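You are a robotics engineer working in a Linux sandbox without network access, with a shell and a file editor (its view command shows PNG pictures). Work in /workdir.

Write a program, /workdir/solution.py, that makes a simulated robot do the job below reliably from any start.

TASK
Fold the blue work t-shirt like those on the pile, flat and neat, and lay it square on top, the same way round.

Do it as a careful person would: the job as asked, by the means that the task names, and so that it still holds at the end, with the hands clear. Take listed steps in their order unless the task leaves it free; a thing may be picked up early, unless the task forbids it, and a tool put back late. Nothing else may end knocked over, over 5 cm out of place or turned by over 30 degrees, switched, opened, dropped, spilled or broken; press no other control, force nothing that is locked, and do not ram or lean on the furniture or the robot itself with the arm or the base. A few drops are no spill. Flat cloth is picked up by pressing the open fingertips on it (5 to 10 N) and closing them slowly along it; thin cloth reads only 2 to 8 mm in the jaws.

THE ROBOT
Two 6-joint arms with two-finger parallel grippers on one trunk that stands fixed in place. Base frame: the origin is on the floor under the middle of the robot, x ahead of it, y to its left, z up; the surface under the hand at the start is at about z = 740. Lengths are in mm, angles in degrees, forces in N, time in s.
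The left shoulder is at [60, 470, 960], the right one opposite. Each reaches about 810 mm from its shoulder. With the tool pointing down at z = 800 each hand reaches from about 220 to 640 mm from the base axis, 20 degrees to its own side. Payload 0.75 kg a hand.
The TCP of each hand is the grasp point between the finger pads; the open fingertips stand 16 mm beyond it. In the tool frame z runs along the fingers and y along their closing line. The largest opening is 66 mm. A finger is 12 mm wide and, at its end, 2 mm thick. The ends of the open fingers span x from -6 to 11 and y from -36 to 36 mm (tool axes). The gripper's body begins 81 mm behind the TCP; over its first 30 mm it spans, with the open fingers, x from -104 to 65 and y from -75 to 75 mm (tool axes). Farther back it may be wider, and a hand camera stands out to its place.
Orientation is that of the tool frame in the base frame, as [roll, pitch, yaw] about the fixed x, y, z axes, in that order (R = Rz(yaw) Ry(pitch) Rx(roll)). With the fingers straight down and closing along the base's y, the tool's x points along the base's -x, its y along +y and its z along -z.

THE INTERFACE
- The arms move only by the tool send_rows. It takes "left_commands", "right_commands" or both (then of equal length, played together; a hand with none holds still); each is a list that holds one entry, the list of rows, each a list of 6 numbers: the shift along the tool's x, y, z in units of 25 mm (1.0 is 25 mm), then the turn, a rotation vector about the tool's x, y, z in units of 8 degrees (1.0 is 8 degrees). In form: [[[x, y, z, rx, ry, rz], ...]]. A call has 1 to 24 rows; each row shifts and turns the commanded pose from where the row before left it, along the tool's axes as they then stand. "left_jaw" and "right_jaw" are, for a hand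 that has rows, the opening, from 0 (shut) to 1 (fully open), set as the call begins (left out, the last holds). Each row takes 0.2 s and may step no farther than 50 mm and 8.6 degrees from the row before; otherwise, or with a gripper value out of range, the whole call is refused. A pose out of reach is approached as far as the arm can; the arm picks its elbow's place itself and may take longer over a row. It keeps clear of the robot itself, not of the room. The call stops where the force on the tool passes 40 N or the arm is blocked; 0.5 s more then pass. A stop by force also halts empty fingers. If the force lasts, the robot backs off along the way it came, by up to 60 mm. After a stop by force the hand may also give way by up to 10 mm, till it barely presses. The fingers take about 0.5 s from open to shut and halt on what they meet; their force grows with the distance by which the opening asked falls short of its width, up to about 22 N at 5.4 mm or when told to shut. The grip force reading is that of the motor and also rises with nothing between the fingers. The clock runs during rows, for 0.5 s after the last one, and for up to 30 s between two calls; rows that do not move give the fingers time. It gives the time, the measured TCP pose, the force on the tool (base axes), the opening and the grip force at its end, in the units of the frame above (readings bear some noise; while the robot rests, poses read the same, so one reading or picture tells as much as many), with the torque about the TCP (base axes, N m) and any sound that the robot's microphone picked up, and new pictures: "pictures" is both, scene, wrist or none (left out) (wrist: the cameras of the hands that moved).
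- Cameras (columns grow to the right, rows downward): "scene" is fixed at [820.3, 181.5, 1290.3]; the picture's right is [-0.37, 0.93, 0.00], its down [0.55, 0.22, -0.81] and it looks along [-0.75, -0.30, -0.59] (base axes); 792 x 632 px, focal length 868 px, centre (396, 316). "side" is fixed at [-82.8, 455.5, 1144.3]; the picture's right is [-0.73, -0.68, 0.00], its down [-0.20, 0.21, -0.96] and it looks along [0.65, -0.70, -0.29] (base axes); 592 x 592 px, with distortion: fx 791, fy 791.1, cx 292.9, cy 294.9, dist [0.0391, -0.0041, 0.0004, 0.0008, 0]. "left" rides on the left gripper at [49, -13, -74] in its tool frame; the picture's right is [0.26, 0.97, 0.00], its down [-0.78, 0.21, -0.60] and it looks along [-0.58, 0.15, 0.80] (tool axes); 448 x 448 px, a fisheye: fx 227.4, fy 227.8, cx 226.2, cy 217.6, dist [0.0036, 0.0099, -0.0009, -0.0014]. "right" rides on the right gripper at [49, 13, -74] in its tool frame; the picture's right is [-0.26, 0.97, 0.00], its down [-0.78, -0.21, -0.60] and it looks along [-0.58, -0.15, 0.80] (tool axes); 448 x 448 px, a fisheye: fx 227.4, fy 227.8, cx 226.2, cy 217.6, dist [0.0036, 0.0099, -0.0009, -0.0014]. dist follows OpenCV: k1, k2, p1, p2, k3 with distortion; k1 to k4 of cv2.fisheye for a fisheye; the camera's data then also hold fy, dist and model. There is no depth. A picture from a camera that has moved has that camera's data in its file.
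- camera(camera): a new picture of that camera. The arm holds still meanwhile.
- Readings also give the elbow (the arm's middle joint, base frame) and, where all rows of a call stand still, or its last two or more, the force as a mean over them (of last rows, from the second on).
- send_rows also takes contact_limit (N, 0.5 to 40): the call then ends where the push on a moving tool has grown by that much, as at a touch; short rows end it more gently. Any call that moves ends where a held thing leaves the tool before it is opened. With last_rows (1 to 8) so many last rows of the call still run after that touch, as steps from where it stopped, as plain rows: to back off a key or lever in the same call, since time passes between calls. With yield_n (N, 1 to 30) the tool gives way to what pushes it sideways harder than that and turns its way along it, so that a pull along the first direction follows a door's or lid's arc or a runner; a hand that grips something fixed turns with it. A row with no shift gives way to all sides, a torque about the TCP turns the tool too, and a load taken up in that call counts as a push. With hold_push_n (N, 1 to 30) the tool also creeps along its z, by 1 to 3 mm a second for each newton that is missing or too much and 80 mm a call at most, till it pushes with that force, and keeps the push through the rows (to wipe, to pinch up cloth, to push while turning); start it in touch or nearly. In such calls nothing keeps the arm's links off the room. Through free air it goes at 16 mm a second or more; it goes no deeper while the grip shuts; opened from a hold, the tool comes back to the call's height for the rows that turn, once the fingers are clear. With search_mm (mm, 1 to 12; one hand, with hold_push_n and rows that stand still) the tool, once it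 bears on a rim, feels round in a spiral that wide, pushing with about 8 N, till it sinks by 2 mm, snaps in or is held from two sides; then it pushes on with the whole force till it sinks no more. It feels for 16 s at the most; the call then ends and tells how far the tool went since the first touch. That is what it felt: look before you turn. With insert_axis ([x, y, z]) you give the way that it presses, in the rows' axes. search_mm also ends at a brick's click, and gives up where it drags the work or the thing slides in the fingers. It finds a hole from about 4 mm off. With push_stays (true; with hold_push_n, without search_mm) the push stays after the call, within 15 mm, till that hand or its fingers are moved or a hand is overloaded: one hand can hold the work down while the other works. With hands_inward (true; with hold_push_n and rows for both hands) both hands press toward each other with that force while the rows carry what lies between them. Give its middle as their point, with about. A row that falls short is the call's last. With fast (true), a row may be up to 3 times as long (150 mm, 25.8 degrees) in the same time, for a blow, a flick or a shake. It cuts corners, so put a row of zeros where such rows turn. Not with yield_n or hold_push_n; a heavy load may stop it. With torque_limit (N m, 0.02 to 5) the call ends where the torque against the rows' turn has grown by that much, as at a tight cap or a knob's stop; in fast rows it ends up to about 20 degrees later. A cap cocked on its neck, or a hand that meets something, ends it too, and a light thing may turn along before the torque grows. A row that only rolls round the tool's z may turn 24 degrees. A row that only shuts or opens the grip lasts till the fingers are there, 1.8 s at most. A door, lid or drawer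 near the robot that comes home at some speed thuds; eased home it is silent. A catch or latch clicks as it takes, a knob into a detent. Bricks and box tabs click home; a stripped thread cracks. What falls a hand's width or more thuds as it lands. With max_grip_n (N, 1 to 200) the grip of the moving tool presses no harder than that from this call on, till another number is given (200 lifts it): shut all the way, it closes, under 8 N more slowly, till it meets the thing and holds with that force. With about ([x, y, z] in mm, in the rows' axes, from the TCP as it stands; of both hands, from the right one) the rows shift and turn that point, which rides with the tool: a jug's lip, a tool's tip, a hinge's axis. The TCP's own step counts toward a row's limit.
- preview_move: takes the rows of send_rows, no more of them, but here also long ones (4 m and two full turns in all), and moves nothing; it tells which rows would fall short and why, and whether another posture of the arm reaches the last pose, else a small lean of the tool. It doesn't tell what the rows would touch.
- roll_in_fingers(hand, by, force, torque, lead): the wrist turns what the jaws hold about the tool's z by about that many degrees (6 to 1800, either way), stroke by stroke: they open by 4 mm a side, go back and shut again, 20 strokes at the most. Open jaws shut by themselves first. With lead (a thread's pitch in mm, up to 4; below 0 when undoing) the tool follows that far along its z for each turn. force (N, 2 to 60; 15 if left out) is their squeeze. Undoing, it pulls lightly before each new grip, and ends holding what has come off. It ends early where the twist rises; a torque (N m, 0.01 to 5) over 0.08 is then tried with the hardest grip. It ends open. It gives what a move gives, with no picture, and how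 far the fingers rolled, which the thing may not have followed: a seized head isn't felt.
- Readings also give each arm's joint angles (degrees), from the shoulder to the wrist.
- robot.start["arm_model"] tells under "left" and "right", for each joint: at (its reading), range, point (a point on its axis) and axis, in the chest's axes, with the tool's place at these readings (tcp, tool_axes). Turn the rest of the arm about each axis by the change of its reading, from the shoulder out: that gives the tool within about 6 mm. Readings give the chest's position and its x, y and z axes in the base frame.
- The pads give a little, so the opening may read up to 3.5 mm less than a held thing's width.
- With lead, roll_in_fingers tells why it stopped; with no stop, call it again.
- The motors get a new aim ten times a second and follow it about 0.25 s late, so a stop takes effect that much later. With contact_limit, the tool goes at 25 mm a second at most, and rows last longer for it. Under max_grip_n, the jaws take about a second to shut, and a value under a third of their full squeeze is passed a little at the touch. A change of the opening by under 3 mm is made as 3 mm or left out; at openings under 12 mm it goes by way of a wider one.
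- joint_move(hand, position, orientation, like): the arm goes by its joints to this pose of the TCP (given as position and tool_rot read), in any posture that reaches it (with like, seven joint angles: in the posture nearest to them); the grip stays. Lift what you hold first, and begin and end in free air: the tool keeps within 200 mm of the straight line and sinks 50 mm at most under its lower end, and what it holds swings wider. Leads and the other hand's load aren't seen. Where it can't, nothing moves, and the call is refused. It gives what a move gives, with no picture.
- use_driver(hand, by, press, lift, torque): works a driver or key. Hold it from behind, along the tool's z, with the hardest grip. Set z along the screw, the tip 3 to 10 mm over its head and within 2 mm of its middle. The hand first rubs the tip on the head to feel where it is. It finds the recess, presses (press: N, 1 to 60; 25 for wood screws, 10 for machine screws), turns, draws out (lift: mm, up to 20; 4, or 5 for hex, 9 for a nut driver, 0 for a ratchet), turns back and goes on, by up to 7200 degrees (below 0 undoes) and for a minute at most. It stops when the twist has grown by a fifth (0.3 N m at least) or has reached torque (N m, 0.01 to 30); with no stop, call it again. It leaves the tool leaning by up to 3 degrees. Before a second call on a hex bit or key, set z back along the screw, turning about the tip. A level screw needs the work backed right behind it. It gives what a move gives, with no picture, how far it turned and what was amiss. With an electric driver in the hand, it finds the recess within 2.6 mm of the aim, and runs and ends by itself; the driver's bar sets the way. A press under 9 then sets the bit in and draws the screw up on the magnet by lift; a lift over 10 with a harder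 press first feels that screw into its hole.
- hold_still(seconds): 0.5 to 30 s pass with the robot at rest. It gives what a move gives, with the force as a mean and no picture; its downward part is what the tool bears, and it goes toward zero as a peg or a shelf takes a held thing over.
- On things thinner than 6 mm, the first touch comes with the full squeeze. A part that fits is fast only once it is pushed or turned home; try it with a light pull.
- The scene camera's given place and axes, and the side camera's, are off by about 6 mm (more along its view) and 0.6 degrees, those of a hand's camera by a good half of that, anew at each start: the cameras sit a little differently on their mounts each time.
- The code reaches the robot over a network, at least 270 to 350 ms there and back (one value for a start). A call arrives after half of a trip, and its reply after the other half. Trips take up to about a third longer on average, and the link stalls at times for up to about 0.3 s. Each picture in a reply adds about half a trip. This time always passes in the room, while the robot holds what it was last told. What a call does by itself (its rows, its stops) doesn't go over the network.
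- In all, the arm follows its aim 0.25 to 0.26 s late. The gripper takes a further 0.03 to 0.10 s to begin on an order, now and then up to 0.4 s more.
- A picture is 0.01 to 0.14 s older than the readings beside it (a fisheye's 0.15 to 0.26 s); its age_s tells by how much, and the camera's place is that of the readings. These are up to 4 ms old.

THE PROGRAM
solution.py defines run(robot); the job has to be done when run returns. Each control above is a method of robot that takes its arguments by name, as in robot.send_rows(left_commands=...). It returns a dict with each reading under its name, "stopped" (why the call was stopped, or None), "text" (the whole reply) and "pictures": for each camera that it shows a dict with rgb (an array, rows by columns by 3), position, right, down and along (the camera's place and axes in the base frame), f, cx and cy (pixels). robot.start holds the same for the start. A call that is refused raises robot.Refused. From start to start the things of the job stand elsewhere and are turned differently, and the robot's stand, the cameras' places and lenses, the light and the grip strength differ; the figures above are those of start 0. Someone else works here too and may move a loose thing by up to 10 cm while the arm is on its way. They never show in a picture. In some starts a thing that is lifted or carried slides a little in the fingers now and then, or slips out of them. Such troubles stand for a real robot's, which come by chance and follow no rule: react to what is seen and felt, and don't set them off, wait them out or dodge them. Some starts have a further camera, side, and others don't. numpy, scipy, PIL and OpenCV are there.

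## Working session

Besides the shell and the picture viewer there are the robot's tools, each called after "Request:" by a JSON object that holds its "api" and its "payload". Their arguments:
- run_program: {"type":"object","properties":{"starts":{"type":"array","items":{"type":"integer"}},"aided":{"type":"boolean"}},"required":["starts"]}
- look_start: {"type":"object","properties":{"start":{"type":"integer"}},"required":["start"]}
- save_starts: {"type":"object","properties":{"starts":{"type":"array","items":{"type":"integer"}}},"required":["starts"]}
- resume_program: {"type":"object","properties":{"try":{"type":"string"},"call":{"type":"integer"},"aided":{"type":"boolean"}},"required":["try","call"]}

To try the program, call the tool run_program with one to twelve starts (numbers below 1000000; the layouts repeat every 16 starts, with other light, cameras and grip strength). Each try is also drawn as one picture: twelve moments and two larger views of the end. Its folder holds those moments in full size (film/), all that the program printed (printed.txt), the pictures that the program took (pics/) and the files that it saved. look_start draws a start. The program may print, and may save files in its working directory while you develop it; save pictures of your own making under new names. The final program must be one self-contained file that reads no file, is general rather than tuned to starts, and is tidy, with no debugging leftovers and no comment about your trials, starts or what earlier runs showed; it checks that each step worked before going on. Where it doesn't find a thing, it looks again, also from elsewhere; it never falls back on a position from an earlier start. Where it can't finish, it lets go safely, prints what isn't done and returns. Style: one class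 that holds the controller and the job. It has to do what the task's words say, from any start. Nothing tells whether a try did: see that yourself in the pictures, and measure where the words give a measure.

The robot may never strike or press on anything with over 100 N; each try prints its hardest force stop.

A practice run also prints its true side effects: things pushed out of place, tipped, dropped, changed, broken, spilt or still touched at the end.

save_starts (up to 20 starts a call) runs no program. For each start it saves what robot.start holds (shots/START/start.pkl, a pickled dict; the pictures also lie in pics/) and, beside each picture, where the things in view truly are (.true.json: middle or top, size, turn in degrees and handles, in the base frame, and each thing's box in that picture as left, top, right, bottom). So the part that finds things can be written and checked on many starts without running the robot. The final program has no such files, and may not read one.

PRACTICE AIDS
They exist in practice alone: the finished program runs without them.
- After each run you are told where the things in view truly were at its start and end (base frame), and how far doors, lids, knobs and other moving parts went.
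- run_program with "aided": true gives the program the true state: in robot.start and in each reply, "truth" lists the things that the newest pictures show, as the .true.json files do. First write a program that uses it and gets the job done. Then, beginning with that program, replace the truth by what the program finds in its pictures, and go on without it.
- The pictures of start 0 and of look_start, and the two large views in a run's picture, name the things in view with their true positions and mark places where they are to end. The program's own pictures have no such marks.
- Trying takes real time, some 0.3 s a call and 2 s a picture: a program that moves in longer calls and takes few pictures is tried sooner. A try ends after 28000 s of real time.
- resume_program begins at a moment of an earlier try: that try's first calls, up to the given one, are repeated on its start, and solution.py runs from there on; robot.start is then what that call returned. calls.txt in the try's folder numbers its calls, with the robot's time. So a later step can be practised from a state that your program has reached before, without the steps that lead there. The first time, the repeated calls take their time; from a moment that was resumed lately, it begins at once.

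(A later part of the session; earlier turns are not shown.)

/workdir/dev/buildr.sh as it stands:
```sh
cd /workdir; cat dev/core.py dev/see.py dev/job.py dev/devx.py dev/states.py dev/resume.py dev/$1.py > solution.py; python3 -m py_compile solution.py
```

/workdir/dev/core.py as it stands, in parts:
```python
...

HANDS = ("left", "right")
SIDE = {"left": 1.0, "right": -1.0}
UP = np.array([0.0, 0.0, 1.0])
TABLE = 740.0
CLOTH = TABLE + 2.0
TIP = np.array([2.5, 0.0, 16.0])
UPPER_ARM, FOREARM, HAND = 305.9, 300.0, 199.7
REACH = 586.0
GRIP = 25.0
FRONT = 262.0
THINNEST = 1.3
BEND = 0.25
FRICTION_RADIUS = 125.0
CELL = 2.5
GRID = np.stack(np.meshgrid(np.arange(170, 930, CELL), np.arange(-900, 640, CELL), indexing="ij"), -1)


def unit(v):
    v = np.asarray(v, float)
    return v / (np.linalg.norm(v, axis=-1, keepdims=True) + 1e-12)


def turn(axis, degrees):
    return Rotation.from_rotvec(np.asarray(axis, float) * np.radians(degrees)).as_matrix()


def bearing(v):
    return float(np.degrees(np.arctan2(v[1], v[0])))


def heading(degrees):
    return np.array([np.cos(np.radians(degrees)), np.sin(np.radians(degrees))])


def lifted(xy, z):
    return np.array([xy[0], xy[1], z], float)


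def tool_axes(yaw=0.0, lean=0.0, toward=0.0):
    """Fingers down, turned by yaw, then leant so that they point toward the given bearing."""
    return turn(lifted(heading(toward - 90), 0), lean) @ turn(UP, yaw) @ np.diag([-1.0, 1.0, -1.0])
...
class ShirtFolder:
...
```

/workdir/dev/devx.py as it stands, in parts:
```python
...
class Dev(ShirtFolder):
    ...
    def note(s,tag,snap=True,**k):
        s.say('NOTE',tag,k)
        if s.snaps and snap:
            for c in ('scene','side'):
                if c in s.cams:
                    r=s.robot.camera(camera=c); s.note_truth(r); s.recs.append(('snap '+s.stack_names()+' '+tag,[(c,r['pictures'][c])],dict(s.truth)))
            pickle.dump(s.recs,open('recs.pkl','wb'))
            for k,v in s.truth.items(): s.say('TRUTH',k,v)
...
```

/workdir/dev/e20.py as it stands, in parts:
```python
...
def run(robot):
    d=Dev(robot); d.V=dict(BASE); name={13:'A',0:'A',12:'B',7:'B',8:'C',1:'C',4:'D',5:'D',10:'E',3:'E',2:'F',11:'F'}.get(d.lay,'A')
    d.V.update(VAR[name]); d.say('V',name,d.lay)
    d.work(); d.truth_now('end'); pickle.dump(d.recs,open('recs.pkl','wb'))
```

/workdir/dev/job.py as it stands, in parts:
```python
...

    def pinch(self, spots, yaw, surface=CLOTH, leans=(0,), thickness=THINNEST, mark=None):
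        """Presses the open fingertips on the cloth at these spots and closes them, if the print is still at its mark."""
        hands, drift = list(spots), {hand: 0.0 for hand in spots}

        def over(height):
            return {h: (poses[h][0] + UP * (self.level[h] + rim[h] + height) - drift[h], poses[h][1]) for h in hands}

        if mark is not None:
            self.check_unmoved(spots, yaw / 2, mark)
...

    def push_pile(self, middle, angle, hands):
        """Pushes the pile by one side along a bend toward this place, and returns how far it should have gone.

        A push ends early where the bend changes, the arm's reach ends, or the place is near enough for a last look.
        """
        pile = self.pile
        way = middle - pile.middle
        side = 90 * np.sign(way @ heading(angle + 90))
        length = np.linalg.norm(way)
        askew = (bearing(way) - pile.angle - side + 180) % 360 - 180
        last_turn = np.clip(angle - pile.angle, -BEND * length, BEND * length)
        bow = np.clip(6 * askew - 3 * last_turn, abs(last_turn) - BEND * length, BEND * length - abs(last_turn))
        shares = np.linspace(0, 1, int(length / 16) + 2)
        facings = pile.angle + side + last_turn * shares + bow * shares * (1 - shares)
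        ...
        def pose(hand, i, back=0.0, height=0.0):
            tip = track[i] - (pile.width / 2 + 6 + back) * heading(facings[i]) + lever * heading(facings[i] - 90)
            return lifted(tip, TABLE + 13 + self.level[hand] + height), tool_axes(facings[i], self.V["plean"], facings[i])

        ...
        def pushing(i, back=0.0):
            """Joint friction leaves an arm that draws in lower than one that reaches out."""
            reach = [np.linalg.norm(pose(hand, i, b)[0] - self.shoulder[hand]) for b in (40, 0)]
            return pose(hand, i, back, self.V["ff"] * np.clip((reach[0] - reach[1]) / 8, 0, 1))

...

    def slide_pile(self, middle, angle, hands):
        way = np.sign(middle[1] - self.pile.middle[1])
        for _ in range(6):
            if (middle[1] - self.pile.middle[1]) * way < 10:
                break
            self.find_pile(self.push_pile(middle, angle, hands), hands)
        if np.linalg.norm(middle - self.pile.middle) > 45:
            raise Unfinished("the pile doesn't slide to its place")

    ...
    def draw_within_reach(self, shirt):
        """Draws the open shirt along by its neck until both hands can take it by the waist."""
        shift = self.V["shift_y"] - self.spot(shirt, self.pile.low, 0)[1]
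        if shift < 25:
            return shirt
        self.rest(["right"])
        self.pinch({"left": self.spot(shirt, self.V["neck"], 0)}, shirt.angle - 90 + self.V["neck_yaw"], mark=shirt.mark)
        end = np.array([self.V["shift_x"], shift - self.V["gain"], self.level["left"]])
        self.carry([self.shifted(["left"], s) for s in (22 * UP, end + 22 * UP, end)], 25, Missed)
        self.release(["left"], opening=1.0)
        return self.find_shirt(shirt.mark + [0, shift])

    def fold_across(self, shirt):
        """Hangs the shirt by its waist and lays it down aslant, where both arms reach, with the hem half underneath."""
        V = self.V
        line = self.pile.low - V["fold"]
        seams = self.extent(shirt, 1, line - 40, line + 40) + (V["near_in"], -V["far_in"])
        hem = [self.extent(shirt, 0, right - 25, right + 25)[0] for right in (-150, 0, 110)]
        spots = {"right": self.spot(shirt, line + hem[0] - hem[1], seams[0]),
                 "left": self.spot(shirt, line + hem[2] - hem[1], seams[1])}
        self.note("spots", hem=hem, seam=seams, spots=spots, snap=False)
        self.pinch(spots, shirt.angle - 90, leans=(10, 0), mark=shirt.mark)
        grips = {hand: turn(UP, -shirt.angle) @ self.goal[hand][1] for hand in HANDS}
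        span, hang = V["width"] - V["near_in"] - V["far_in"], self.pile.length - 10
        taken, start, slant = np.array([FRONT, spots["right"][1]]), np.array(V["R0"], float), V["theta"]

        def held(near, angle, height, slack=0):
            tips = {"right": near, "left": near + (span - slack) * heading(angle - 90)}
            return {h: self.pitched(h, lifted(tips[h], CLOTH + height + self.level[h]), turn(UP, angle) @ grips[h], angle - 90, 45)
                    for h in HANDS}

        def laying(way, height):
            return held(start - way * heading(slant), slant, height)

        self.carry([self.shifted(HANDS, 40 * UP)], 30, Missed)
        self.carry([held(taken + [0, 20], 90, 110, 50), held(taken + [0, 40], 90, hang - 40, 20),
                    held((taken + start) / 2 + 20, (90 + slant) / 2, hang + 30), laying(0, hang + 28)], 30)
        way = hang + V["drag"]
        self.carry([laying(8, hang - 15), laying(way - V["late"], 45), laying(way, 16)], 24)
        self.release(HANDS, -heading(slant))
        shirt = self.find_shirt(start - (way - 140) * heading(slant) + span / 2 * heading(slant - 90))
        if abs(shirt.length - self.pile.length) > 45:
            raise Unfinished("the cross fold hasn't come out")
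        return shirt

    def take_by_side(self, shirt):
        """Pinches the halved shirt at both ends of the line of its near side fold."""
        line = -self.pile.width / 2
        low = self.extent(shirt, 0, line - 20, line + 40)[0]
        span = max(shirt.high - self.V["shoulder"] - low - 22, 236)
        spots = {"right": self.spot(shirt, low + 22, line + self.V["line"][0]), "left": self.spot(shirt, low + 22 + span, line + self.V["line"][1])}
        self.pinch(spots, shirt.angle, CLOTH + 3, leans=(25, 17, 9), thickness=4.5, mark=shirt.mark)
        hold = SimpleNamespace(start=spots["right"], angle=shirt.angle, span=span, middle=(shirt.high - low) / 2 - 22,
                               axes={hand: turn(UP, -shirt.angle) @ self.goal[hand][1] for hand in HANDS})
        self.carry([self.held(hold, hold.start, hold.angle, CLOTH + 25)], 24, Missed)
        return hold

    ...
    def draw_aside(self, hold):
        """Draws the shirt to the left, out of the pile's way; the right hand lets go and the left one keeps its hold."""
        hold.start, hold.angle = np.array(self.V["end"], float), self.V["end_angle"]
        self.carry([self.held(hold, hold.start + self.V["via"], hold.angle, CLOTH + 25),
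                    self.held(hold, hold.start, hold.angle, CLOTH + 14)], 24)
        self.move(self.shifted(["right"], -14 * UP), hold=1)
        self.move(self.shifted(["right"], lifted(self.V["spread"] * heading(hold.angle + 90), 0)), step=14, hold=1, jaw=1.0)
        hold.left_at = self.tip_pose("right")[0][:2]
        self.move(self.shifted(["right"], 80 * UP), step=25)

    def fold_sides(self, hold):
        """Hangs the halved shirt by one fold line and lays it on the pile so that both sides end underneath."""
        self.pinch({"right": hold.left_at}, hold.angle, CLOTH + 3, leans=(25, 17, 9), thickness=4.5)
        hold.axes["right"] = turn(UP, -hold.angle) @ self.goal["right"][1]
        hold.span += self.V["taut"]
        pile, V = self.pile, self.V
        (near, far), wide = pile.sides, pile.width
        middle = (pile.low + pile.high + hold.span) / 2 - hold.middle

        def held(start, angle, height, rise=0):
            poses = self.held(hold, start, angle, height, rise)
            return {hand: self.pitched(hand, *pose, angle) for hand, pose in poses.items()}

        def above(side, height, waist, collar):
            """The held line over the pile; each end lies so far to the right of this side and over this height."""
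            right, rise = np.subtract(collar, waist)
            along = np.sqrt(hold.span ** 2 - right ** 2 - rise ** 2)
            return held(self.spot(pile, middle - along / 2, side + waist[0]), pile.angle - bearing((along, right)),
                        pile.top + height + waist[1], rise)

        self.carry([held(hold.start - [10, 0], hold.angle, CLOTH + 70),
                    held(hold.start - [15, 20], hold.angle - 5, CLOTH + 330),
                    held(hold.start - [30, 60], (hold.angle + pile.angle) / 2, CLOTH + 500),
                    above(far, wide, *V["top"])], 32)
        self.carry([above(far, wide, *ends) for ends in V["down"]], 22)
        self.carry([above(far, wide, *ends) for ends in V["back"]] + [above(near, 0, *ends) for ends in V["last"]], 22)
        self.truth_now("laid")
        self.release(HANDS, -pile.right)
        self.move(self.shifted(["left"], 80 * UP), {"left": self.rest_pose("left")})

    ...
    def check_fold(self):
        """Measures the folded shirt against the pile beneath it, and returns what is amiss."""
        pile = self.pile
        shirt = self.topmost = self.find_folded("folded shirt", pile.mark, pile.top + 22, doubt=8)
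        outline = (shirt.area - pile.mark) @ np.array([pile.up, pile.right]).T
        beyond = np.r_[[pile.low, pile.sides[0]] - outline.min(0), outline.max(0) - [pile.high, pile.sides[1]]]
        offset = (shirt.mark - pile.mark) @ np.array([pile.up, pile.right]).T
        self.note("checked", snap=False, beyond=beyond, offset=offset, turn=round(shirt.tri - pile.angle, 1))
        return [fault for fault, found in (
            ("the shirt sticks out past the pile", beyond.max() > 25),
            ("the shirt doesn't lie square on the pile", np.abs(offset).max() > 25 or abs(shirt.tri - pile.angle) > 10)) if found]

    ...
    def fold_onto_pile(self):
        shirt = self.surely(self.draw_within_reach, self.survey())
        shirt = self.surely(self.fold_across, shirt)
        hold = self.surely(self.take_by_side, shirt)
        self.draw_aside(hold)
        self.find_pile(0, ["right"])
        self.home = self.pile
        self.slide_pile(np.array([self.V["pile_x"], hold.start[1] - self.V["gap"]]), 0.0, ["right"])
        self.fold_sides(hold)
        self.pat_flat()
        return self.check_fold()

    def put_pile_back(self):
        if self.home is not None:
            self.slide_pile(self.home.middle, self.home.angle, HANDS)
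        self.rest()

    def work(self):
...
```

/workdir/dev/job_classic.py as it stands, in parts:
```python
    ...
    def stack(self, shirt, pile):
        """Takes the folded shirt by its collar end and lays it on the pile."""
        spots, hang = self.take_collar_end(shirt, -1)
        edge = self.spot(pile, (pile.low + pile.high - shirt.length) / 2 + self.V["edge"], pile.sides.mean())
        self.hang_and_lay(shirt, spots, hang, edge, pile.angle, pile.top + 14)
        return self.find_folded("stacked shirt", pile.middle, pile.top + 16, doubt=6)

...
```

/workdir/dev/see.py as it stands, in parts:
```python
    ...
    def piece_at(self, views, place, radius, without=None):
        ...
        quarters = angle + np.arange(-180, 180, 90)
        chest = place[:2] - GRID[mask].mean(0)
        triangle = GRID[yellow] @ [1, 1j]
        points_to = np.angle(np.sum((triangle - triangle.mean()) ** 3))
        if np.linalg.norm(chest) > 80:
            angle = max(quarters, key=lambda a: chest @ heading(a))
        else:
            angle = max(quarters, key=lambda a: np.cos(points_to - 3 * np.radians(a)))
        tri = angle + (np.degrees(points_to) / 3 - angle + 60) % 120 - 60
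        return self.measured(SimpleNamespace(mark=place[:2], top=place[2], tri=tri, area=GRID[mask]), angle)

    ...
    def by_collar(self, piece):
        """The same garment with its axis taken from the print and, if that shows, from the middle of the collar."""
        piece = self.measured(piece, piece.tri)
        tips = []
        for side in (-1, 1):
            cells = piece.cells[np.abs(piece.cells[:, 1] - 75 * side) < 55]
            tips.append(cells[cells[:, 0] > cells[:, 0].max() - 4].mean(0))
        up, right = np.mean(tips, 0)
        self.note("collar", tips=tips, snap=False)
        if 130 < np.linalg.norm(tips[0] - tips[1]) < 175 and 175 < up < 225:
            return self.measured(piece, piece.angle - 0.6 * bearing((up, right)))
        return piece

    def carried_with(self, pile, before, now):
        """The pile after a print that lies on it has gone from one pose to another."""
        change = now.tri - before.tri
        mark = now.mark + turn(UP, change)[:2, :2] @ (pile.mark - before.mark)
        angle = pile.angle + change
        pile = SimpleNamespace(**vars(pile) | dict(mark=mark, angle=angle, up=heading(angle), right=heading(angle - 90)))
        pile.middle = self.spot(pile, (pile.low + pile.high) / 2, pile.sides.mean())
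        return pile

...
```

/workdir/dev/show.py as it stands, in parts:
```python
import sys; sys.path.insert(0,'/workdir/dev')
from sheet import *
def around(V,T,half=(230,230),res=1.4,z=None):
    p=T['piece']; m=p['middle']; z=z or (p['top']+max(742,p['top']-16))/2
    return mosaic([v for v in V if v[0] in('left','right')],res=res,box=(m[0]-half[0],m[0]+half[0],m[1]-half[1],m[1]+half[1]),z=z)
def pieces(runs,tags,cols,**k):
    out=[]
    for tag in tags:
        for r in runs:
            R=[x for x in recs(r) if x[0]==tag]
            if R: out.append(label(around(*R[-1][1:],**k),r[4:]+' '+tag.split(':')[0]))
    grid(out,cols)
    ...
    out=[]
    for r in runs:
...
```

```bash
cd /workdir && cat dev/devx.py dev/e20.py; cat dev/fake.py
```

```text
import pickle, time, traceback
np.set_printoptions(precision=1, suppress=True, linewidth=190)
LAYOUT={(392, 142, 976): 0, (282, 63, 1076): 1, (272, 99, 1072): 2, (332, 117, 991): 3, (380, 174, 985): 4, (287, 29, 1045): 5, (286, 34, 1048): 6, (344, 77, 1038): 7, (349, 229, 1038): 8, (330, 126, 1036): 9, (318, 154, 1026): 10, (340, 91, 975): 11, (325, 138, 1028): 12, (326, 262, 1072): 13, (332, 120, 1018): 14, (336, 105, 1024): 15}
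class Counted:
    def __init__(s,r): s.r=r; s.n=0; s.start=r.start; s.Refused=r.Refused
    def __getattr__(s,k):
        f=getattr(s.r,k)
        def g(**a): s.n+=1; return f(**a)
        return g
class Dev(ShirtFolder):
    def __init__(s,robot):
        s.logf=open('log.txt','w'); s.recs=[]; s.truth={}; s.snaps=True; s.cams=set(robot.start['pictures'])|{'scene'}
        super().__init__(Counted(robot))
        p=np.array(robot.start['left_position']); s.lay=LAYOUT[min(LAYOUT,key=lambda k:np.linalg.norm(p-k))]
        s.note_truth()
    def say(s,*a): print(*a,file=s.logf,flush=True)
    def note_truth(s,r=None):
        T=(r or s.reading).get('truth') or []; T=T['things'] if isinstance(T,dict) else T
        for t in T: s.truth['shirt' if 'work' in t['name'] else 'upper' if t['centre'][2]>760 else 'lower']={k:t[k] for k in t if k not in ('name','box')}|dict(t=s.reading['clock'])
    def stack_names(s): return '/'.join([f.name for f in traceback.extract_stack() if f.name in STEPS][-2:])
    def follow(s,paths,**k):
        ok=super().follow(paths,**k); r=s.reading; s.note_truth()
        extra=[l for l in r['text'].split('\n') if not l.startswith(('clock','left_','right_','chest','left joints allow','right joints allow','pictures','truth'))]
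        if any(extra): s.say('   TEXT',' | '.join(extra)[:900])
        for h in paths:
            p,R=s.tip_pose(h); g,G=s.goal[h]
            s.say(f"{s.stack_names():24s} #{s.robot.n} t={r['clock']:.1f} {h[0]} tip={p} err={p-g} lean={np.degrees(np.arccos(-R[2,2])):.0f} F={np.array(r[h+'_wrist_force'])} w={r[h+'_gripper_width']} g={r[h+'_gripper_force']} q={np.array(r[h+'_joint angles']).round()[[1,3,4,5,6]]} {r['stopped'] or ''}")
        return ok
    def keep(s,tag,views,piece=None):
        out=[]
        for v in views:
            o,A=s.camera_pose(v); c=dict(v['picture']); c.update(position=o,right=A[:,0],down=A[:,1],along=A[:,2]); out.append((v['name'],c))
        s.recs.append((tag,out,dict(s.truth,piece=piece and s.plain(piece)))); pickle.dump(s.recs,open('recs.pkl','wb'))
    @staticmethod
    def plain(p): return {k:np.round(v,2).tolist() for k,v in vars(p).items() if k not in ('cells','views','area')}
    def state(s,tag,**pieces):
        s.say('STATE',tag,repr(dict(call=s.robot.n,t=s.reading['clock'],joint_error={k:v.round(3).tolist() for k,v in s.joint_error.items()},mount_error={k:v.round(3).tolist() for k,v in s.mount_error.items()},level={h:float(v) for h,v in s.level.items()},pile=s.pile and s.plain(s.pile),lay=s.lay,aim={h:(s.aim[h][0].round(2).tolist(),s.aim[h][1].round(6).tolist()) for h in HANDS},pieces={k:s.plain(p) for k,p in pieces.items()})))
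    def restore(s,S):
        mk=lambda d: SimpleNamespace(**{k:np.array(v) if isinstance(v,list) else v for k,v in d.items()})
        for k in ('joint_error','mount_error'): setattr(s,k,{h:np.array(v) for h,v in S[k].items()})
        s.level=S['level']; s.pile=mk(S['pile']); s.lay=S['lay']; s.robot.n=S['call']
        s.aim={h:(np.array(p),Rotation.from_matrix(R).as_matrix()) for h,(p,R) in S['aim'].items()}; s.goal={h:s.true_tip(h,*s.aim[h]) for h in HANDS}
        return {k:mk(v) for k,v in S['pieces'].items()}
    def find(s,name,*a,**k):
        t=time.process_time(); p=super().find(name,*a,**k); tag=s.stack_names()+':'+name
        s.say(f"FOUND {tag} mark={p.mark} top={p.top:.1f} ang={p.angle:.1f} tri={p.tri:.1f} low={p.low:.0f} high={p.high:.0f} sides={p.sides} L={p.length:.0f} W={p.width:.0f} mid={p.middle} cpu={time.process_time()-t:.1f}")
        for k,v in s.truth.items(): s.say('TRUTH',k,v)
        s.keep(tag,p.views[-4:] if a[0] else p.views,p); s.state(tag,last=p); return p
    def calibrate(s,*a):
        r=super().calibrate(*a); s.say('cal',r,s.joint_error); return r
    def peek(s,tag,xy):
        V=s.look({'right':s.eye_pose('right',xy,40)}); s.keep('peek '+tag,V)
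    def note(s,tag,snap=True,**k):
        s.say('NOTE',tag,k)
        if s.snaps and snap:
            for c in ('scene','side'):
                if c in s.cams:
                    r=s.robot.camera(camera=c); s.note_truth(r); s.recs.append(('snap '+s.stack_names()+' '+tag,[(c,r['pictures'][c])],dict(s.truth)))
            pickle.dump(s.recs,open('recs.pkl','wb'))
            for k,v in s.truth.items(): s.say('TRUTH',k,v)
    def truth_now(s,tag):
        r=s.robot.camera(camera='scene'); s.note_truth(r); s.recs.append(('shot '+tag,[('scene',r['pictures']['scene'])],dict(s.truth)))
        s.say('LAY',tag,0,repr({k:s.truth.get(k) for k in ('shirt','upper')}))
STEPS=('survey','draw_within_reach','take_by_side','draw_aside','fold_across','fold_sides','pat_flat','check_fold','put_pile_back','let_go','push_pile','slide_pile','pinch','release','look')
BASE=dict(plean=18,ff=6,fold=3,near_in=42,far_in=55,width=494,theta=119,R0=(205,278),drag=17,late=35,neck=125,neck_yaw=90,shift_x=10,shift_y=50,gain=18,line=(-15,-7),shoulder=95,taut=10,
  pile_x=409,gap=184,end=(330,143),via=(20,-10),end_angle=96,spread=33,
  top=((-193,216),(-205,216)), down=[((-167,186),(-179,186)),((35,17),(-21,13)),((35,2),(-21,-2))], back=[((-82,-101),(-118,-104))], last=[((55,50),(39,50)),((25,27),(9,27))])
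VAR=dict(A={},
 B=dict(down=[((-167,186),(-179,186)),((35,17),(-21,13))],back=[((-20,0),(-70,-5)),((-95,-62),(-125,-72)),((-160,-135),(-180,-145))]),
 C=dict(top=((-165,216),(-205,216)),down=[((-125,186),(-179,186)),((40,17),(-21,13)),((40,2),(-21,-2))]),
 D=dict(back=[((25,-5),(-75,-65)),((-45,-65),(-140,-130))]),
 E=dict(back=[((-60,-95),(-60,-50)),((-140,-170),(-135,-125))]),
 F=dict(line=(-28,-7),down=[((-167,186),(-179,186)),((35,27),(-21,13)),((35,12),(-21,-2))]))
def run(robot):
    d=Dev(robot); d.V=dict(BASE); name={13:'A',0:'A',12:'B',7:'B',8:'C',1:'C',4:'D',5:'D',10:'E',3:'E',2:'F',11:'F'}.get(d.lay,'A')
    d.V.update(VAR[name]); d.say('V',name,d.lay)
    d.work(); d.truth_now('end'); pickle.dump(d.recs,open('recs.pkl','wb'))
# kinematics-only stand-in with drawn pictures, to catch coding errors and poses out of reach
import sys,pickle,json,os,numpy as np,cv2
from scipy.spatial.transform import Rotation as Rot
PILE={0:(441,-531,-89),1:(465,-625,-88),2:(450,-526,-87),4:(513,-540,-90),5:(516,-625,-90),6:(456,-632,-91),12:(551,-494,-88),13:(440,-437,-90),10:(433,-478,-89)}
def hd(a): return np.array([np.cos(np.radians(a)),np.sin(np.radians(a))])
class Fake:
    class Refused(Exception): pass
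    def __init__(s,n):
        s.start=pickle.load(open(f'/workdir/shots/{n}/start.pkl','rb')); oy=json.load(open(f'/workdir/shots/{n}/pics/000_right.true.json'))['things'][0]['centre'][1]
        s.st=dict(s.start); s.P={h:(np.array(s.st[h+'_position']),Rot.from_euler('xyz',s.st[h+'_tool_rot'],degrees=True).as_matrix()) for h in ('left','right')}; s.n=0
        s.rel={h:(s.P[h][1].T@(np.array(c['position'])-s.P[h][0]),s.P[h][1].T@np.array([c['right'],c['down'],c['along']]).T,c) for h,c in s.start['pictures'].items() if h in s.P}
        x,y,a=PILE.get(n,(480,oy-540,-89))
        s.shirt=dict(mark=np.array([447,oy+115.]),a=90,low=-480,sides=(-205,185),z=742); s.pile=dict(mark=np.array([x-25.,y]),a=a+90,low=-155,sides=(-143,143),z=774)
        s.start=dict(s.start,pictures={h:s.draw(h) for h in s.P}); s.st=dict(s.start)
    def draw(s,h):
        t,A,c=s.rel[h]; p,R=s.P[h]; o=p+R@t; A=R@A
        v,u=np.indices((448,448)); a=(u-c['cx'])/c['f']; b=(v-c['cy'])/c['fy']; r=np.hypot(a,b)+1e-9; th=r
        for _ in range(3): th=r/np.polyval([*c['dist'][::-1],1],th**2)
        d=np.dstack([np.sin(th)*a/r,np.sin(th)*b/r,np.cos(th)])@A.T; im=np.zeros((448,448,3),'u1')+np.uint8([205,190,172])
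        for q in sorted((s.shirt,s.pile),key=lambda q:q['z']):
            xy=o[:2]+d[...,:2]*((q['z']-o[2])/np.minimum(d[...,2],-1e-3))[...,None]-q['mark']; U=xy@hd(q['a']); W=xy@hd(q['a']-90)
            im[(U>q['low'])&(U<207-np.abs(np.abs(W)-70)*.3)&(W>q['sides'][0])&(W<q['sides'][1])]=(90,125,170)
            if q.get('sleeve'): im[(W>0)&(W<315)&(U>-60)&(U<79+(315-W)*.6)&(U<190)]=(90,125,170)
            if not q.get('down'): im[(U>-27)&(np.abs(W)<(54-U)*.58)]=(235,210,95)
        return dict(c,rgb=im,position=o.tolist(),right=A[:,0].tolist(),down=A[:,1].tolist(),along=A[:,2].tolist())
    def send_rows(s,**k):
        s.st=dict(s.st,pictures={}); s.n+=1
        for h in s.P:
            if h+'_commands' not in k: continue
            p,R=s.P[h]; rows=k[h+'_commands'][0]; assert 1<=len(rows)<=24
            for r in rows:
                assert np.linalg.norm(r[:3])<=2 and np.linalg.norm(r[3:])*8<=8.6,r
                p=p+R@r[:3]*25; R=R@Rot.from_rotvec(np.radians(r[3:])*8).as_matrix()
            s.P[h]=p,R; s.st[h+'_position']=p.tolist(); s.st[h+'_tool_rot']=Rot.from_matrix(R).as_euler('xyz',degrees=True).tolist(); s.st[h+'_wrist_force']=[0,0,8]
            if h+'_jaw' in k: s.st[h+'_gripper_width']=max(6,66*k[h+'_jaw'])
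            if k.get('pictures'): s.st['pictures'][h]=s.draw(h)
        s.st['text']=''; s.st['clock']+=len(rows)*.2+.85
        return s.st
    def camera(s,camera): return dict(pictures={camera:None})
    def preview_move(s,**k): return dict(text='every row is in reach')
def hook(C,f):
    def wrap(name,fn):
        old=getattr(C,name)
        def new(s,*a,**k):
            r=old(s,*a,**k); fn(s,r,*a,**k); return r
        setattr(C,name,new)
    def released(s,r,*a,**k):
        who=s.stack_names(); p=min((s.goal[h][0] for h in ('left','right')),key=lambda p:p[0])
        if 'fold_across' in who: f.shirt.update(mark=p[:2]+200*hd(28)+135*hd(118),a=118,low=-155,sides=(-243,243),z=748)
        if 'draw_within' in who: f.shirt['mark']=s.goal['left'][0][:2]+[0,-107]
        if 'draw_aside' in who: f.shirt['mark']=s.goal['right'][0][:2]+[150,120]; f.shirt['a']=75
        if 'fold_sides' in who: f.shirt.update(mark=f.pile['mark'].copy(),a=f.pile['a'],sides=(-141,141),z=795); f.on=True
    def pushed(s,r,*a,**k):
        for q in (f.pile,f.shirt)[:1+f.on]: q.update(a=s.last_note['angle']); q['mark']=s.last_note['expect']-25*hd(q['a'])
    f.on=False
    wrap('note',lambda s,r,tag,**k: setattr(s,'last_note',k))
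    wrap('release',released); wrap('push_pile',pushed)
if __name__=='__main__':
    src=open('/workdir/solution.py').read(); os.makedirs('/workdir/tmp/f',exist_ok=True); os.chdir('/workdir/tmp/f')
    for n in sys.argv[1:]:
        g={}; exec(compile(src,'solution.py','exec'),g); f=Fake(int(n)); hook(g['Dev'],f); g['run'](f); print('calls',f.n,'clock',round(f.st['clock']))
```

```bash
cd /workdir && mkdir -p fin && python3 - <<'EOF'
core=open('dev/core.py').read(); see=open('dev/see.py').read(); job=open('dev/job.py').read()
def rep(s,a,b,n=1):
    assert s.count(a)>=1,(a,); 
    if n: assert s.count(a)==n,(a,s.count(a))
    return s.replace(a,b)
head='''"""Folds the t-shirt like those on the pile and lays it on top.

The shirt is halved by hanging it from its waist and laying it down hem first. It is then hung from
one side fold and laid on the pile so that both sides end underneath. That takes both arms, so the
pile is slid to where both reach it and is slid back afterwards.

Lengths are in mm and angles in degrees. Places on a garment are (up, right) from its chest print.
"""
'''
old=core[core.index('HANDS = ('):core.index('def unit(v)')]
new='''HANDS = ("left", "right")
SIDE = {"left": 1.0, "right": -1.0}
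UP = np.array([0.0, 0.0, 1.0])

# The robot
TIP = np.array([2.5, 0.0, 16.0])  # middle of the fingertips, in the tool frame
UPPER_ARM, FOREARM, HAND = 305.9, 300.0, 199.7
REACH = 586.0  # from shoulder to wrist
GRIP = 25.0
ONE_LAYER, TWO_LAYERS = 1.3, 4.5  # least openings of jaws that hold so much cloth

# The table
TABLE = 740.0
CLOTH = TABLE + 2.0
FRONT = 262.0  # x of the line near the table's edge along which a held shirt is raised
CELL = 2.5
GRID = np.stack(np.meshgrid(np.arange(170, 930, CELL), np.arange(-900, 640, CELL), indexing="ij"), -1)

# Places that both arms reach
WAIST_Y = 50.0  # where the waist has to lie to be taken
CROSS_FOLD_FROM, CROSS_FOLD_ANGLE = np.array([205.0, 278.0]), 119.0  # the near hand as the hem comes down
ASIDE, ASIDE_ANGLE = np.array([330.0, 143.0]), 96.0  # the near hand while the shirt waits for the pile
PILE_PLACE = np.array([409.0, -41.0])

# Sliding the pile
BEND = 0.25  # tightest bend of its way, in degrees a millimetre
FRICTION_RADIUS = 125.0

# Folding
WAIST_SPAN = 397.0  # between the hands that hold the waist
WAIST_INSET = (42.0, -55.0)  # from the near and the far side seam
# The way of the held side fold: for its waist end and its collar end, (right, height) from a side of the pile.
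# It is lowered to the right side, with heights counted from one pile's width over the top, ...
HANGING = ((-193, 216), (-205, 216))
LOWERING = (((-167, 186), (-179, 186)), ((35, 17), (-21, 13)), ((35, 2), (-21, -2)))
TURNING = (((-60, -95), (-60, -50)), ((-140, -170), (-135, -125)))
# ... and ends at the left side, with heights counted from the top.
LANDING = (((55, 50), (39, 50)), ((25, 27), (9, 27)))


'''
core=rep(core,old,new)
see=rep(see,'''        self.note("collar", tips=tips, snap=False)\n''','')
see=rep(see,'tri = angle + (np','print_angle = angle + (np'); see=rep(see,'tri=tri','print_angle=print_angle')
see=rep(see,'piece.tri','piece.print_angle'); see=rep(see,'now.tri - before.tri','now.print_angle - before.print_angle')
import re
job=re.sub(r'\n *self\.(note|truth_now)\(.*','',job)
job=job.replace('THINNEST','ONE_LAYER').replace('thickness=4.5','thickness=TWO_LAYERS').replace('shirt.tri','shirt.print_angle')
job=rep(job,'def push_pile(self, middle, angle, hands):','def push_pile(self, middle, angle, hands, lean):')
job=rep(job,'self.V["plean"]','lean'); job=rep(job,'self.V["ff"]','6')
job=rep(job,'def slide_pile(self, middle, angle, hands):','def slide_pile(self, middle, angle, hands, lean):')
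job=rep(job,'self.push_pile(middle, angle, hands)','self.push_pile(middle, angle, hands, lean)')
job=rep(job,'self.V["shift_y"]','WAIST_Y'); job=rep(job,'self.V["neck"]','125'); job=rep(job,'shirt.angle - 90 + self.V["neck_yaw"]','shirt.angle')
job=rep(job,'self.V["shift_x"], shift - self.V["gain"]','10, shift - 18')
job=rep(job,'        V = self.V\n',''); job=rep(job,'V["fold"]','3'); job=rep(job,'(V["near_in"], -V["far_in"])','WAIST_INSET')
job=rep(job,'span, hang = V["width"] - V["near_in"] - V["far_in"], self.pile.length - 10','span, hang = WAIST_SPAN, self.pile.length - 10')
job=rep(job,'np.array(V["R0"], float), V["theta"]','CROSS_FOLD_FROM, CROSS_FOLD_ANGLE')
job=rep(job,'V["drag"]','17'); job=rep(job,'V["late"]','35'); job=rep(job,'self.V["shoulder"] - low - 22','95 - low - 22')
job=rep(job,'line + self.V["line"][0]','line - 15'); job=rep(job,'line + self.V["line"][1]','line - 7')
job=rep(job,'np.array(self.V["end"], float), self.V["end_angle"]','ASIDE, ASIDE_ANGLE'); job=rep(job,'self.V["via"]','[20, -10]'); job=rep(job,'self.V["spread"]','33')
job=rep(job,'self.V["taut"]','10'); job=rep(job,'pile, V = self.pile, self.V','pile = self.pile')
job=rep(job,'*V["top"]','*HANGING'); job=rep(job,'V["down"]','LOWERING'); job=rep(job,'V["back"]','TURNING'); job=rep(job,'V["last"]','LANDING')
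job=rep(job,'np.array([self.V["pile_x"], hold.start[1] - self.V["gap"]]), 0.0, ["right"])','PILE_PLACE, 0.0, ["right"], lean=18)')
job=rep(job,'self.slide_pile(self.home.middle, self.home.angle, HANDS)','self.slide_pile(self.home.middle, self.home.angle, HANDS, lean=32)')
assert 'V[' not in job
open('fin/final.py','w').write(head+core+see+'\n'+job.rstrip()+'\n\n\ndef run(robot):\n    ShirtFolder(robot).work()\n')
EOF
python3 -m py_compile fin/final.py; awk 'length>130{print FILENAME": "FNR": "length}' fin/final.py; wc -l fin/final.py; grep -n "push_pile" runs/028_start20/log.txt | head -50; grep -n "NOTE p" runs/028_start20/log.txt
```

```text
fin/final.py: 177: 131
fin/final.py: 491: 132
fin/final.py: 810: 131
fin/final.py: 888: 136
fin/final.py: 891: 132
fin/final.py: 903: 138
945 fin/final.py
112:slide_pile/push_pile     #53 t=137.0 r tip=[ 535.3 -702.3  876.1] err=[-0.3  4.  -4. ] lean=19 F=[-9.8  6.2 -0.5] w=65.9 g=0.1 q=[  48.   48.   12.   96. -122.] 
113:slide_pile/push_pile     #54 t=138.9 r tip=[ 535.9 -702.5  747.9] err=[ 0.3  3.8 -2.1] lean=19 F=[-3.5  1.8  2.8] w=65.9 g=0.1 q=[  58.   55.   12.   81. -127.] 
114:slide_pile/push_pile     #55 t=143.9 r tip=[ 520.6 -386.4  746.9] err=[-1.5  0.1 -8.6] lean=19 F=[ 8.9 -0.7 -3.6] w=65.9 g=0.0 q=[  44.   84.   16.   63. -120.] 
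115:slide_pile/push_pile     #56 t=146.2 r tip=[ 534.4 -425.   872.8] err=[ -2.6   4.  -12.6] lean=19 F=[ 0.1  0.1 -4.8] w=65.9 g=0.1 q=[  34.   74.   13.   83. -118.] 
125:slide_pile/push_pile     #59 t=156.7 r tip=[ 521.4 -411.1  880.1] err=[-1.1  2.4  0.1] lean=18 F=[-7.6 -0.1 -0.4] w=65.9 g=0.1 q=[  30.   80.   13.   80. -116.] 
126:slide_pile/push_pile     #60 t=158.6 r tip=[ 525.8 -411.   755.1] err=[3.3 2.6 5.1] lean=18 F=[ 2.1 -0.3  2.4] w=65.9 g=0.1 q=[  42.   85.   15.   63. -122.] 
127:slide_pile/push_pile     #61 t=161.4 r tip=[ 472.4 -284.5  742.9] err=[-0.2  0.9 -7.1] lean=18 F=[ 8.5  1.7 -4. ] w=65.9 g=0.2 q=[  39.   94.   19.   54. -110.] 
128:slide_pile/push_pile     #62 t=163.7 r tip=[ 483.5 -324.4  870.2] err=[-3.4  3.6 -9.9] lean=19 F=[ 0.2  0.2 -4.1] w=65.9 g=0.1 q=[  26.   89.   15.   73. -107.] 
138:slide_pile/push_pile     #65 t=174.0 r tip=[ 442.3 -319.1  885.6] err=[2.5 2.9 5.6] lean=18 F=[-0.5 -0.4  2.6] w=65.9 g=0.0 q=[  17.  100.   16.   68. -107.] 
139:slide_pile/push_pile     #66 t=175.9 r tip=[ 444.2 -319.3  756. ] err=[4.4 2.8 6. ] lean=18 F=[2.1 0.3 2.2] w=65.9 g=0.1 q=[  32.  105.   21.   49. -116.] 
140:slide_pile/push_pile     #67 t=178.7 r tip=[ 364.6 -185.2  746.1] err=[ 1.  -0.3 -4. ] lean=18 F=[ 4.   2.4 -4.4] w=65.9 g=0.3 q=[ 30. 114.  26.  33. -81.] 
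141:slide_pile/push_pile     #68 t=181.0 r tip=[ 361.4 -228.9  873.2] err=[-2.3  1.  -6.8] lean=18 F=[-0.4  1.2 -4.1] w=65.9 g=0.0 q=[  9. 115.  16.  52. -74.] 
190:slide_pile/push_pile     #101 t=255.9 l tip=[389.4 139.1 878.3] err=[-2.   2.2  1.9] lean=18 F=[-3.9  3.5  1.3] w=65.9 g=0.0 q=[ 20.  97.  16.  57. -58.] 
191:slide_pile/push_pile     #101 t=255.9 r tip=[ 382.  -377.4 1078.8] err=[ 2.   2.6 -1.2] lean=1 F=[7.1 1.6 3.6] w=65.9 g=0.0 q=[-4. 88. -4. 99. 14.] 
192:slide_pile/push_pile     #102 t=257.9 l tip=[394.6 134.1 751.8] err=[ 3.2 -2.8  5.4] lean=18 F=[-0.4 -0.7  2.8] w=65.9 g=0.1 q=[ 34. 101.  23.  38. -68.] 
193:slide_pile/push_pile     #103 t=262.0 l tip=[ 390.6 -104.6  746.4] err=[2.9 3.3 0. ] lean=22 F=[-7.2 13.3  3.6] w=65.9 g=0.2 q=[ 65.  41.   3.  56. -12.] 
194:slide_pile/push_pile     #104 t=264.3 l tip=[370.7 -64.2 857.6] err=[ -2.7   1.1 -18.8] lean=16 F=[ 1.  -1.4 -3.3] w=65.9 g=0.0 q=[ 49.  49.   3.  70. -12.] 
204:slide_pile/push_pile     #107 t=274.6 l tip=[ 379.1  378.8 1072.9] err=[-0.9 -1.2 -7.1] lean=1 F=[ 0.2 -0.5 -3.4] w=65.9 g=0.1 q=[ -4.  89.  -1. 100.  18.] 
205:slide_pile/push_pile     #107 t=274.6 r tip=[406.9 -81.1 882.8] err=[3.6 0.4 2.8] lean=18 F=[-6.5 -9.8 -1.6] w=65.9 g=0.0 q=[ 47.  49. -19.  98. 127.] 
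206:slide_pile/push_pile     #108 t=276.4 r tip=[408.5 -77.3 756.7] err=[5.3 4.2 6.6] lean=18 F=[0.8 1.7 2. ] w=65.9 g=0.1 q=[ 56.  56. -19.  82. 132.] 
207:slide_pile/push_pile     #109 t=279.9 r tip=[ 453.6 -252.8  749.7] err=[-1.9  5.4 -6.3] lean=18 F=[ 6.7  6.2 -5.7] w=65.9 g=0.0 q=[ 41.  89. -24.  61. 120.] 
208:slide_pile/push_pile     #110 t=282.1 r tip=[ 443.3 -216.4  876.5] err=[ 0.6 -1.5 -9.5] lean=18 F=[ 0.7 -0.5 -3.4] w=65.9 g=0.1 q=[ 31.  79. -21.  81. 117.] 
218:slide_pile/push_pile     #113 t=293.9 l tip=[ 379.4  379.1 1076.4] err=[-0.6 -0.9 -3.6] lean=1 F=[ 1.3  0.5 -0.9] w=65.9 g=0.0 q=[ -5.  88.  -1. 100.  18.] 
219:slide_pile/push_pile     #113 t=293.9 r tip=[ 476.5 -234.9  882.3] err=[1.8 2.3 2.2] lean=18 F=[-6.9 -5.6 -0.7] w=65.9 g=0.0 q=[ 33.  74. -21.  83. 116.] 
220:slide_pile/push_pile     #114 t=295.7 r tip=[ 480.3 -231.7  756.5] err=[5.5 5.6 6.5] lean=17 F=[1.3 1.9 3. ] w=65.9 g=0.1 q=[ 45.  78. -22.  67. 122.] 
221:slide_pile/push_pile     #115 t=298.4 r tip=[ 515.5 -351.5  755.4] err=[0.4 5.5 0.1] lean=18 F=[-2.4 -0.4  0. ] w=65.9 g=0.1 q=[ 42.  85. -24.  62. 116.] 
222:slide_pile/push_pile     #116 t=300.6 r tip=[ 510.5 -311.5  872.8] err=[ -0.6   0.7 -12.5] lean=18 F=[ 0.7 -0.1 -3.3] w=65.9 g=0.1 q=[ 34.  74. -21.  82. 114.] 
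232:slide_pile/push_pile     #119 t=312.8 l tip=[ 379.1  379.4 1077.5] err=[-0.9 -0.6 -2.5] lean=1 F=[ 2.  -1.   0.1] w=65.9 g=0.0 q=[ -5.  88.  -1. 100.  18.] 
233:slide_pile/push_pile     #119 t=312.8 r tip=[ 518.7 -343.9  881.2] err=[0.8 3.1 1.2] lean=17 F=[-7.6 -3.7 -0.3] w=65.9 g=0.0 q=[ 32.  76. -21.  82. 114.] 
234:slide_pile/push_pile     #120 t=314.7 r tip=[ 523.7 -342.2  756.5] err=[5.8 4.8 6.4] lean=17 F=[ 1.  -0.4  1.8] w=65.9 g=0.1 q=[ 44.  80. -23.  66. 120.] 
235:slide_pile/push_pile     #121 t=316.6 r tip=[ 521.8 -381.5  750.7] err=[-2.2  8.5 -5.3] lean=18 F=[-2.7 -1.4 -1.5] w=65.9 g=0.5 q=[ 44.  83. -24.  64. 118.] 
236:slide_pile/push_pile     #122 t=318.8 r tip=[ 524.3 -345.3  873.8] err=[ -0.9  -0.3 -12.2] lean=18 F=[ 0.2  0.7 -3.6] w=65.9 g=0.0 q=[ 35.  72. -21.  84. 115.] 
111:NOTE pile {'middle': array([ 520.3, -533.8]), 'angle': np.float64(-1.5)}
116:NOTE pushed {'hand': 'right', 'last': (18, 33), 'lever': 20, 'bow': 20, 'expect': array([ 455.8, -257.2]), 'angle': np.float64(19.2)}
124:NOTE pile {'middle': array([ 467.5, -250.7]), 'angle': np.float64(19.5)}
129:NOTE pushed {'hand': 'right', 'last': (7, 15), 'lever': -3, 'bow': 9, 'expect': array([ 429.4, -148.1]), 'angle': np.float64(18.5)}
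137:NOTE pile {'middle': array([ 430.8, -143.7]), 'angle': np.float64(18.5)}
142:NOTE pushed {'hand': 'right', 'last': (7, 8), 'lever': -48, 'bow': 2, 'expect': array([411.7, -41. ]), 'angle': np.float64(0.0)}
150:NOTE pile {'middle': array([409.2, -35. ]), 'angle': np.float64(-0.0)}
195:NOTE pushed {'hand': 'left', 'last': (13, 33), 'lever': 18, 'bow': 20, 'expect': array([ 450.7, -238.6]), 'angle': np.float64(18.7)}
203:NOTE pile {'middle': array([ 450.7, -246.7]), 'angle': np.float64(15.3)}
209:NOTE pushed {'hand': 'right', 'last': (10, 20), 'lever': 2, 'bow': 10, 'expect': array([ 498.4, -395.5]), 'angle': np.float64(16.5)}
217:NOTE pile {'middle': array([ 491.8, -409.5]), 'angle': np.float64(12.2)}
223:NOTE pushed {'hand': 'right', 'last': (6, 9), 'lever': -20, 'bow': 5, 'expect': array([ 508.8, -502.2]), 'angle': np.float64(5.3)}
231:NOTE pile {'middle': array([ 497.2, -519.3]), 'angle': np.float64(0.7)}
237:NOTE pushed {'hand': 'right', 'last': (2, 3), 'lever': -23, 'bow': 1, 'expect': array([ 497.2, -533.2]), 'angle': np.float64(-1.5)}
245:NOTE pile {'middle': array([ 486.8, -549.4]), 'angle': np.float64(-3.9)}
```

```bash
cd /workdir && ls runs | tail -14; cat /tmp/l.py; cat /tmp/f.py; ls runs/028_start20 runs/028_start20/film; cat runs/028_start20/printed.txt
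```

```text
027_start8
027_start9
028_start16
028_start17
028_start18
028_start19
028_start20
028_start21
028_start23
028_start24
028_start26
028_start27
028_start28
028_start29
import sys,ast,numpy as np
np.set_printoptions(precision=0,suppress=True,linewidth=200)
for run in sys.argv[2:]:
    print('==',run)
    for l in open(f'/workdir/runs/{sys.argv[1]}_start{run}/log.txt',errors='ignore'):
        if not l.startswith('LAY'): continue
        _,name,n=l.split()[:3]; T=ast.literal_eval(l[l.index('{'):])
        c=np.array(T['upper']['centre'][:2]); a=np.radians(T['upper']['yaw']+90); R=np.array([[np.cos(a),np.sin(a)],[np.sin(a),-np.cos(a)]])
        f=lambda p:R@(np.array(p[:2])-c)
        C=sorted((f(p) for p in T['shirt']['corners']),key=lambda q:np.arctan2(q[1],q[0]))
        print(f"  {name:12s} sum {C[3][1]-C[3][0]:.0f}",*C,'hem',*[f(p) for p in T['shirt']['own_corners'][:2]],'neck',f(T['shirt']['neck']),int(T['shirt']['top_z']),'pile',c,T['upper']['yaw'],int(T['upper']['t']))
import sys; sys.path.insert(0,'/workdir/dev')
from show import *
runs=[sys.argv[1]+'_start%s'%k for k in sys.argv[3:]]
pieces(runs,[sys.argv[2]],4,half=(240,200),res=1.0)
runs/028_start20:
calls.txt
film
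film.png
log.txt
pics
printed.txt
recs.pkl
solution.py

runs/028_start20/film:
00_0s.png
01_27s.png
02_58s.png
03_76s.png
04_105s.png
05_133s.png
06_174s.png
07_217s.png
08_233s.png
09_242s.png
10_294s.png
11_330s.png
The shirt lies folded on the pile.
```

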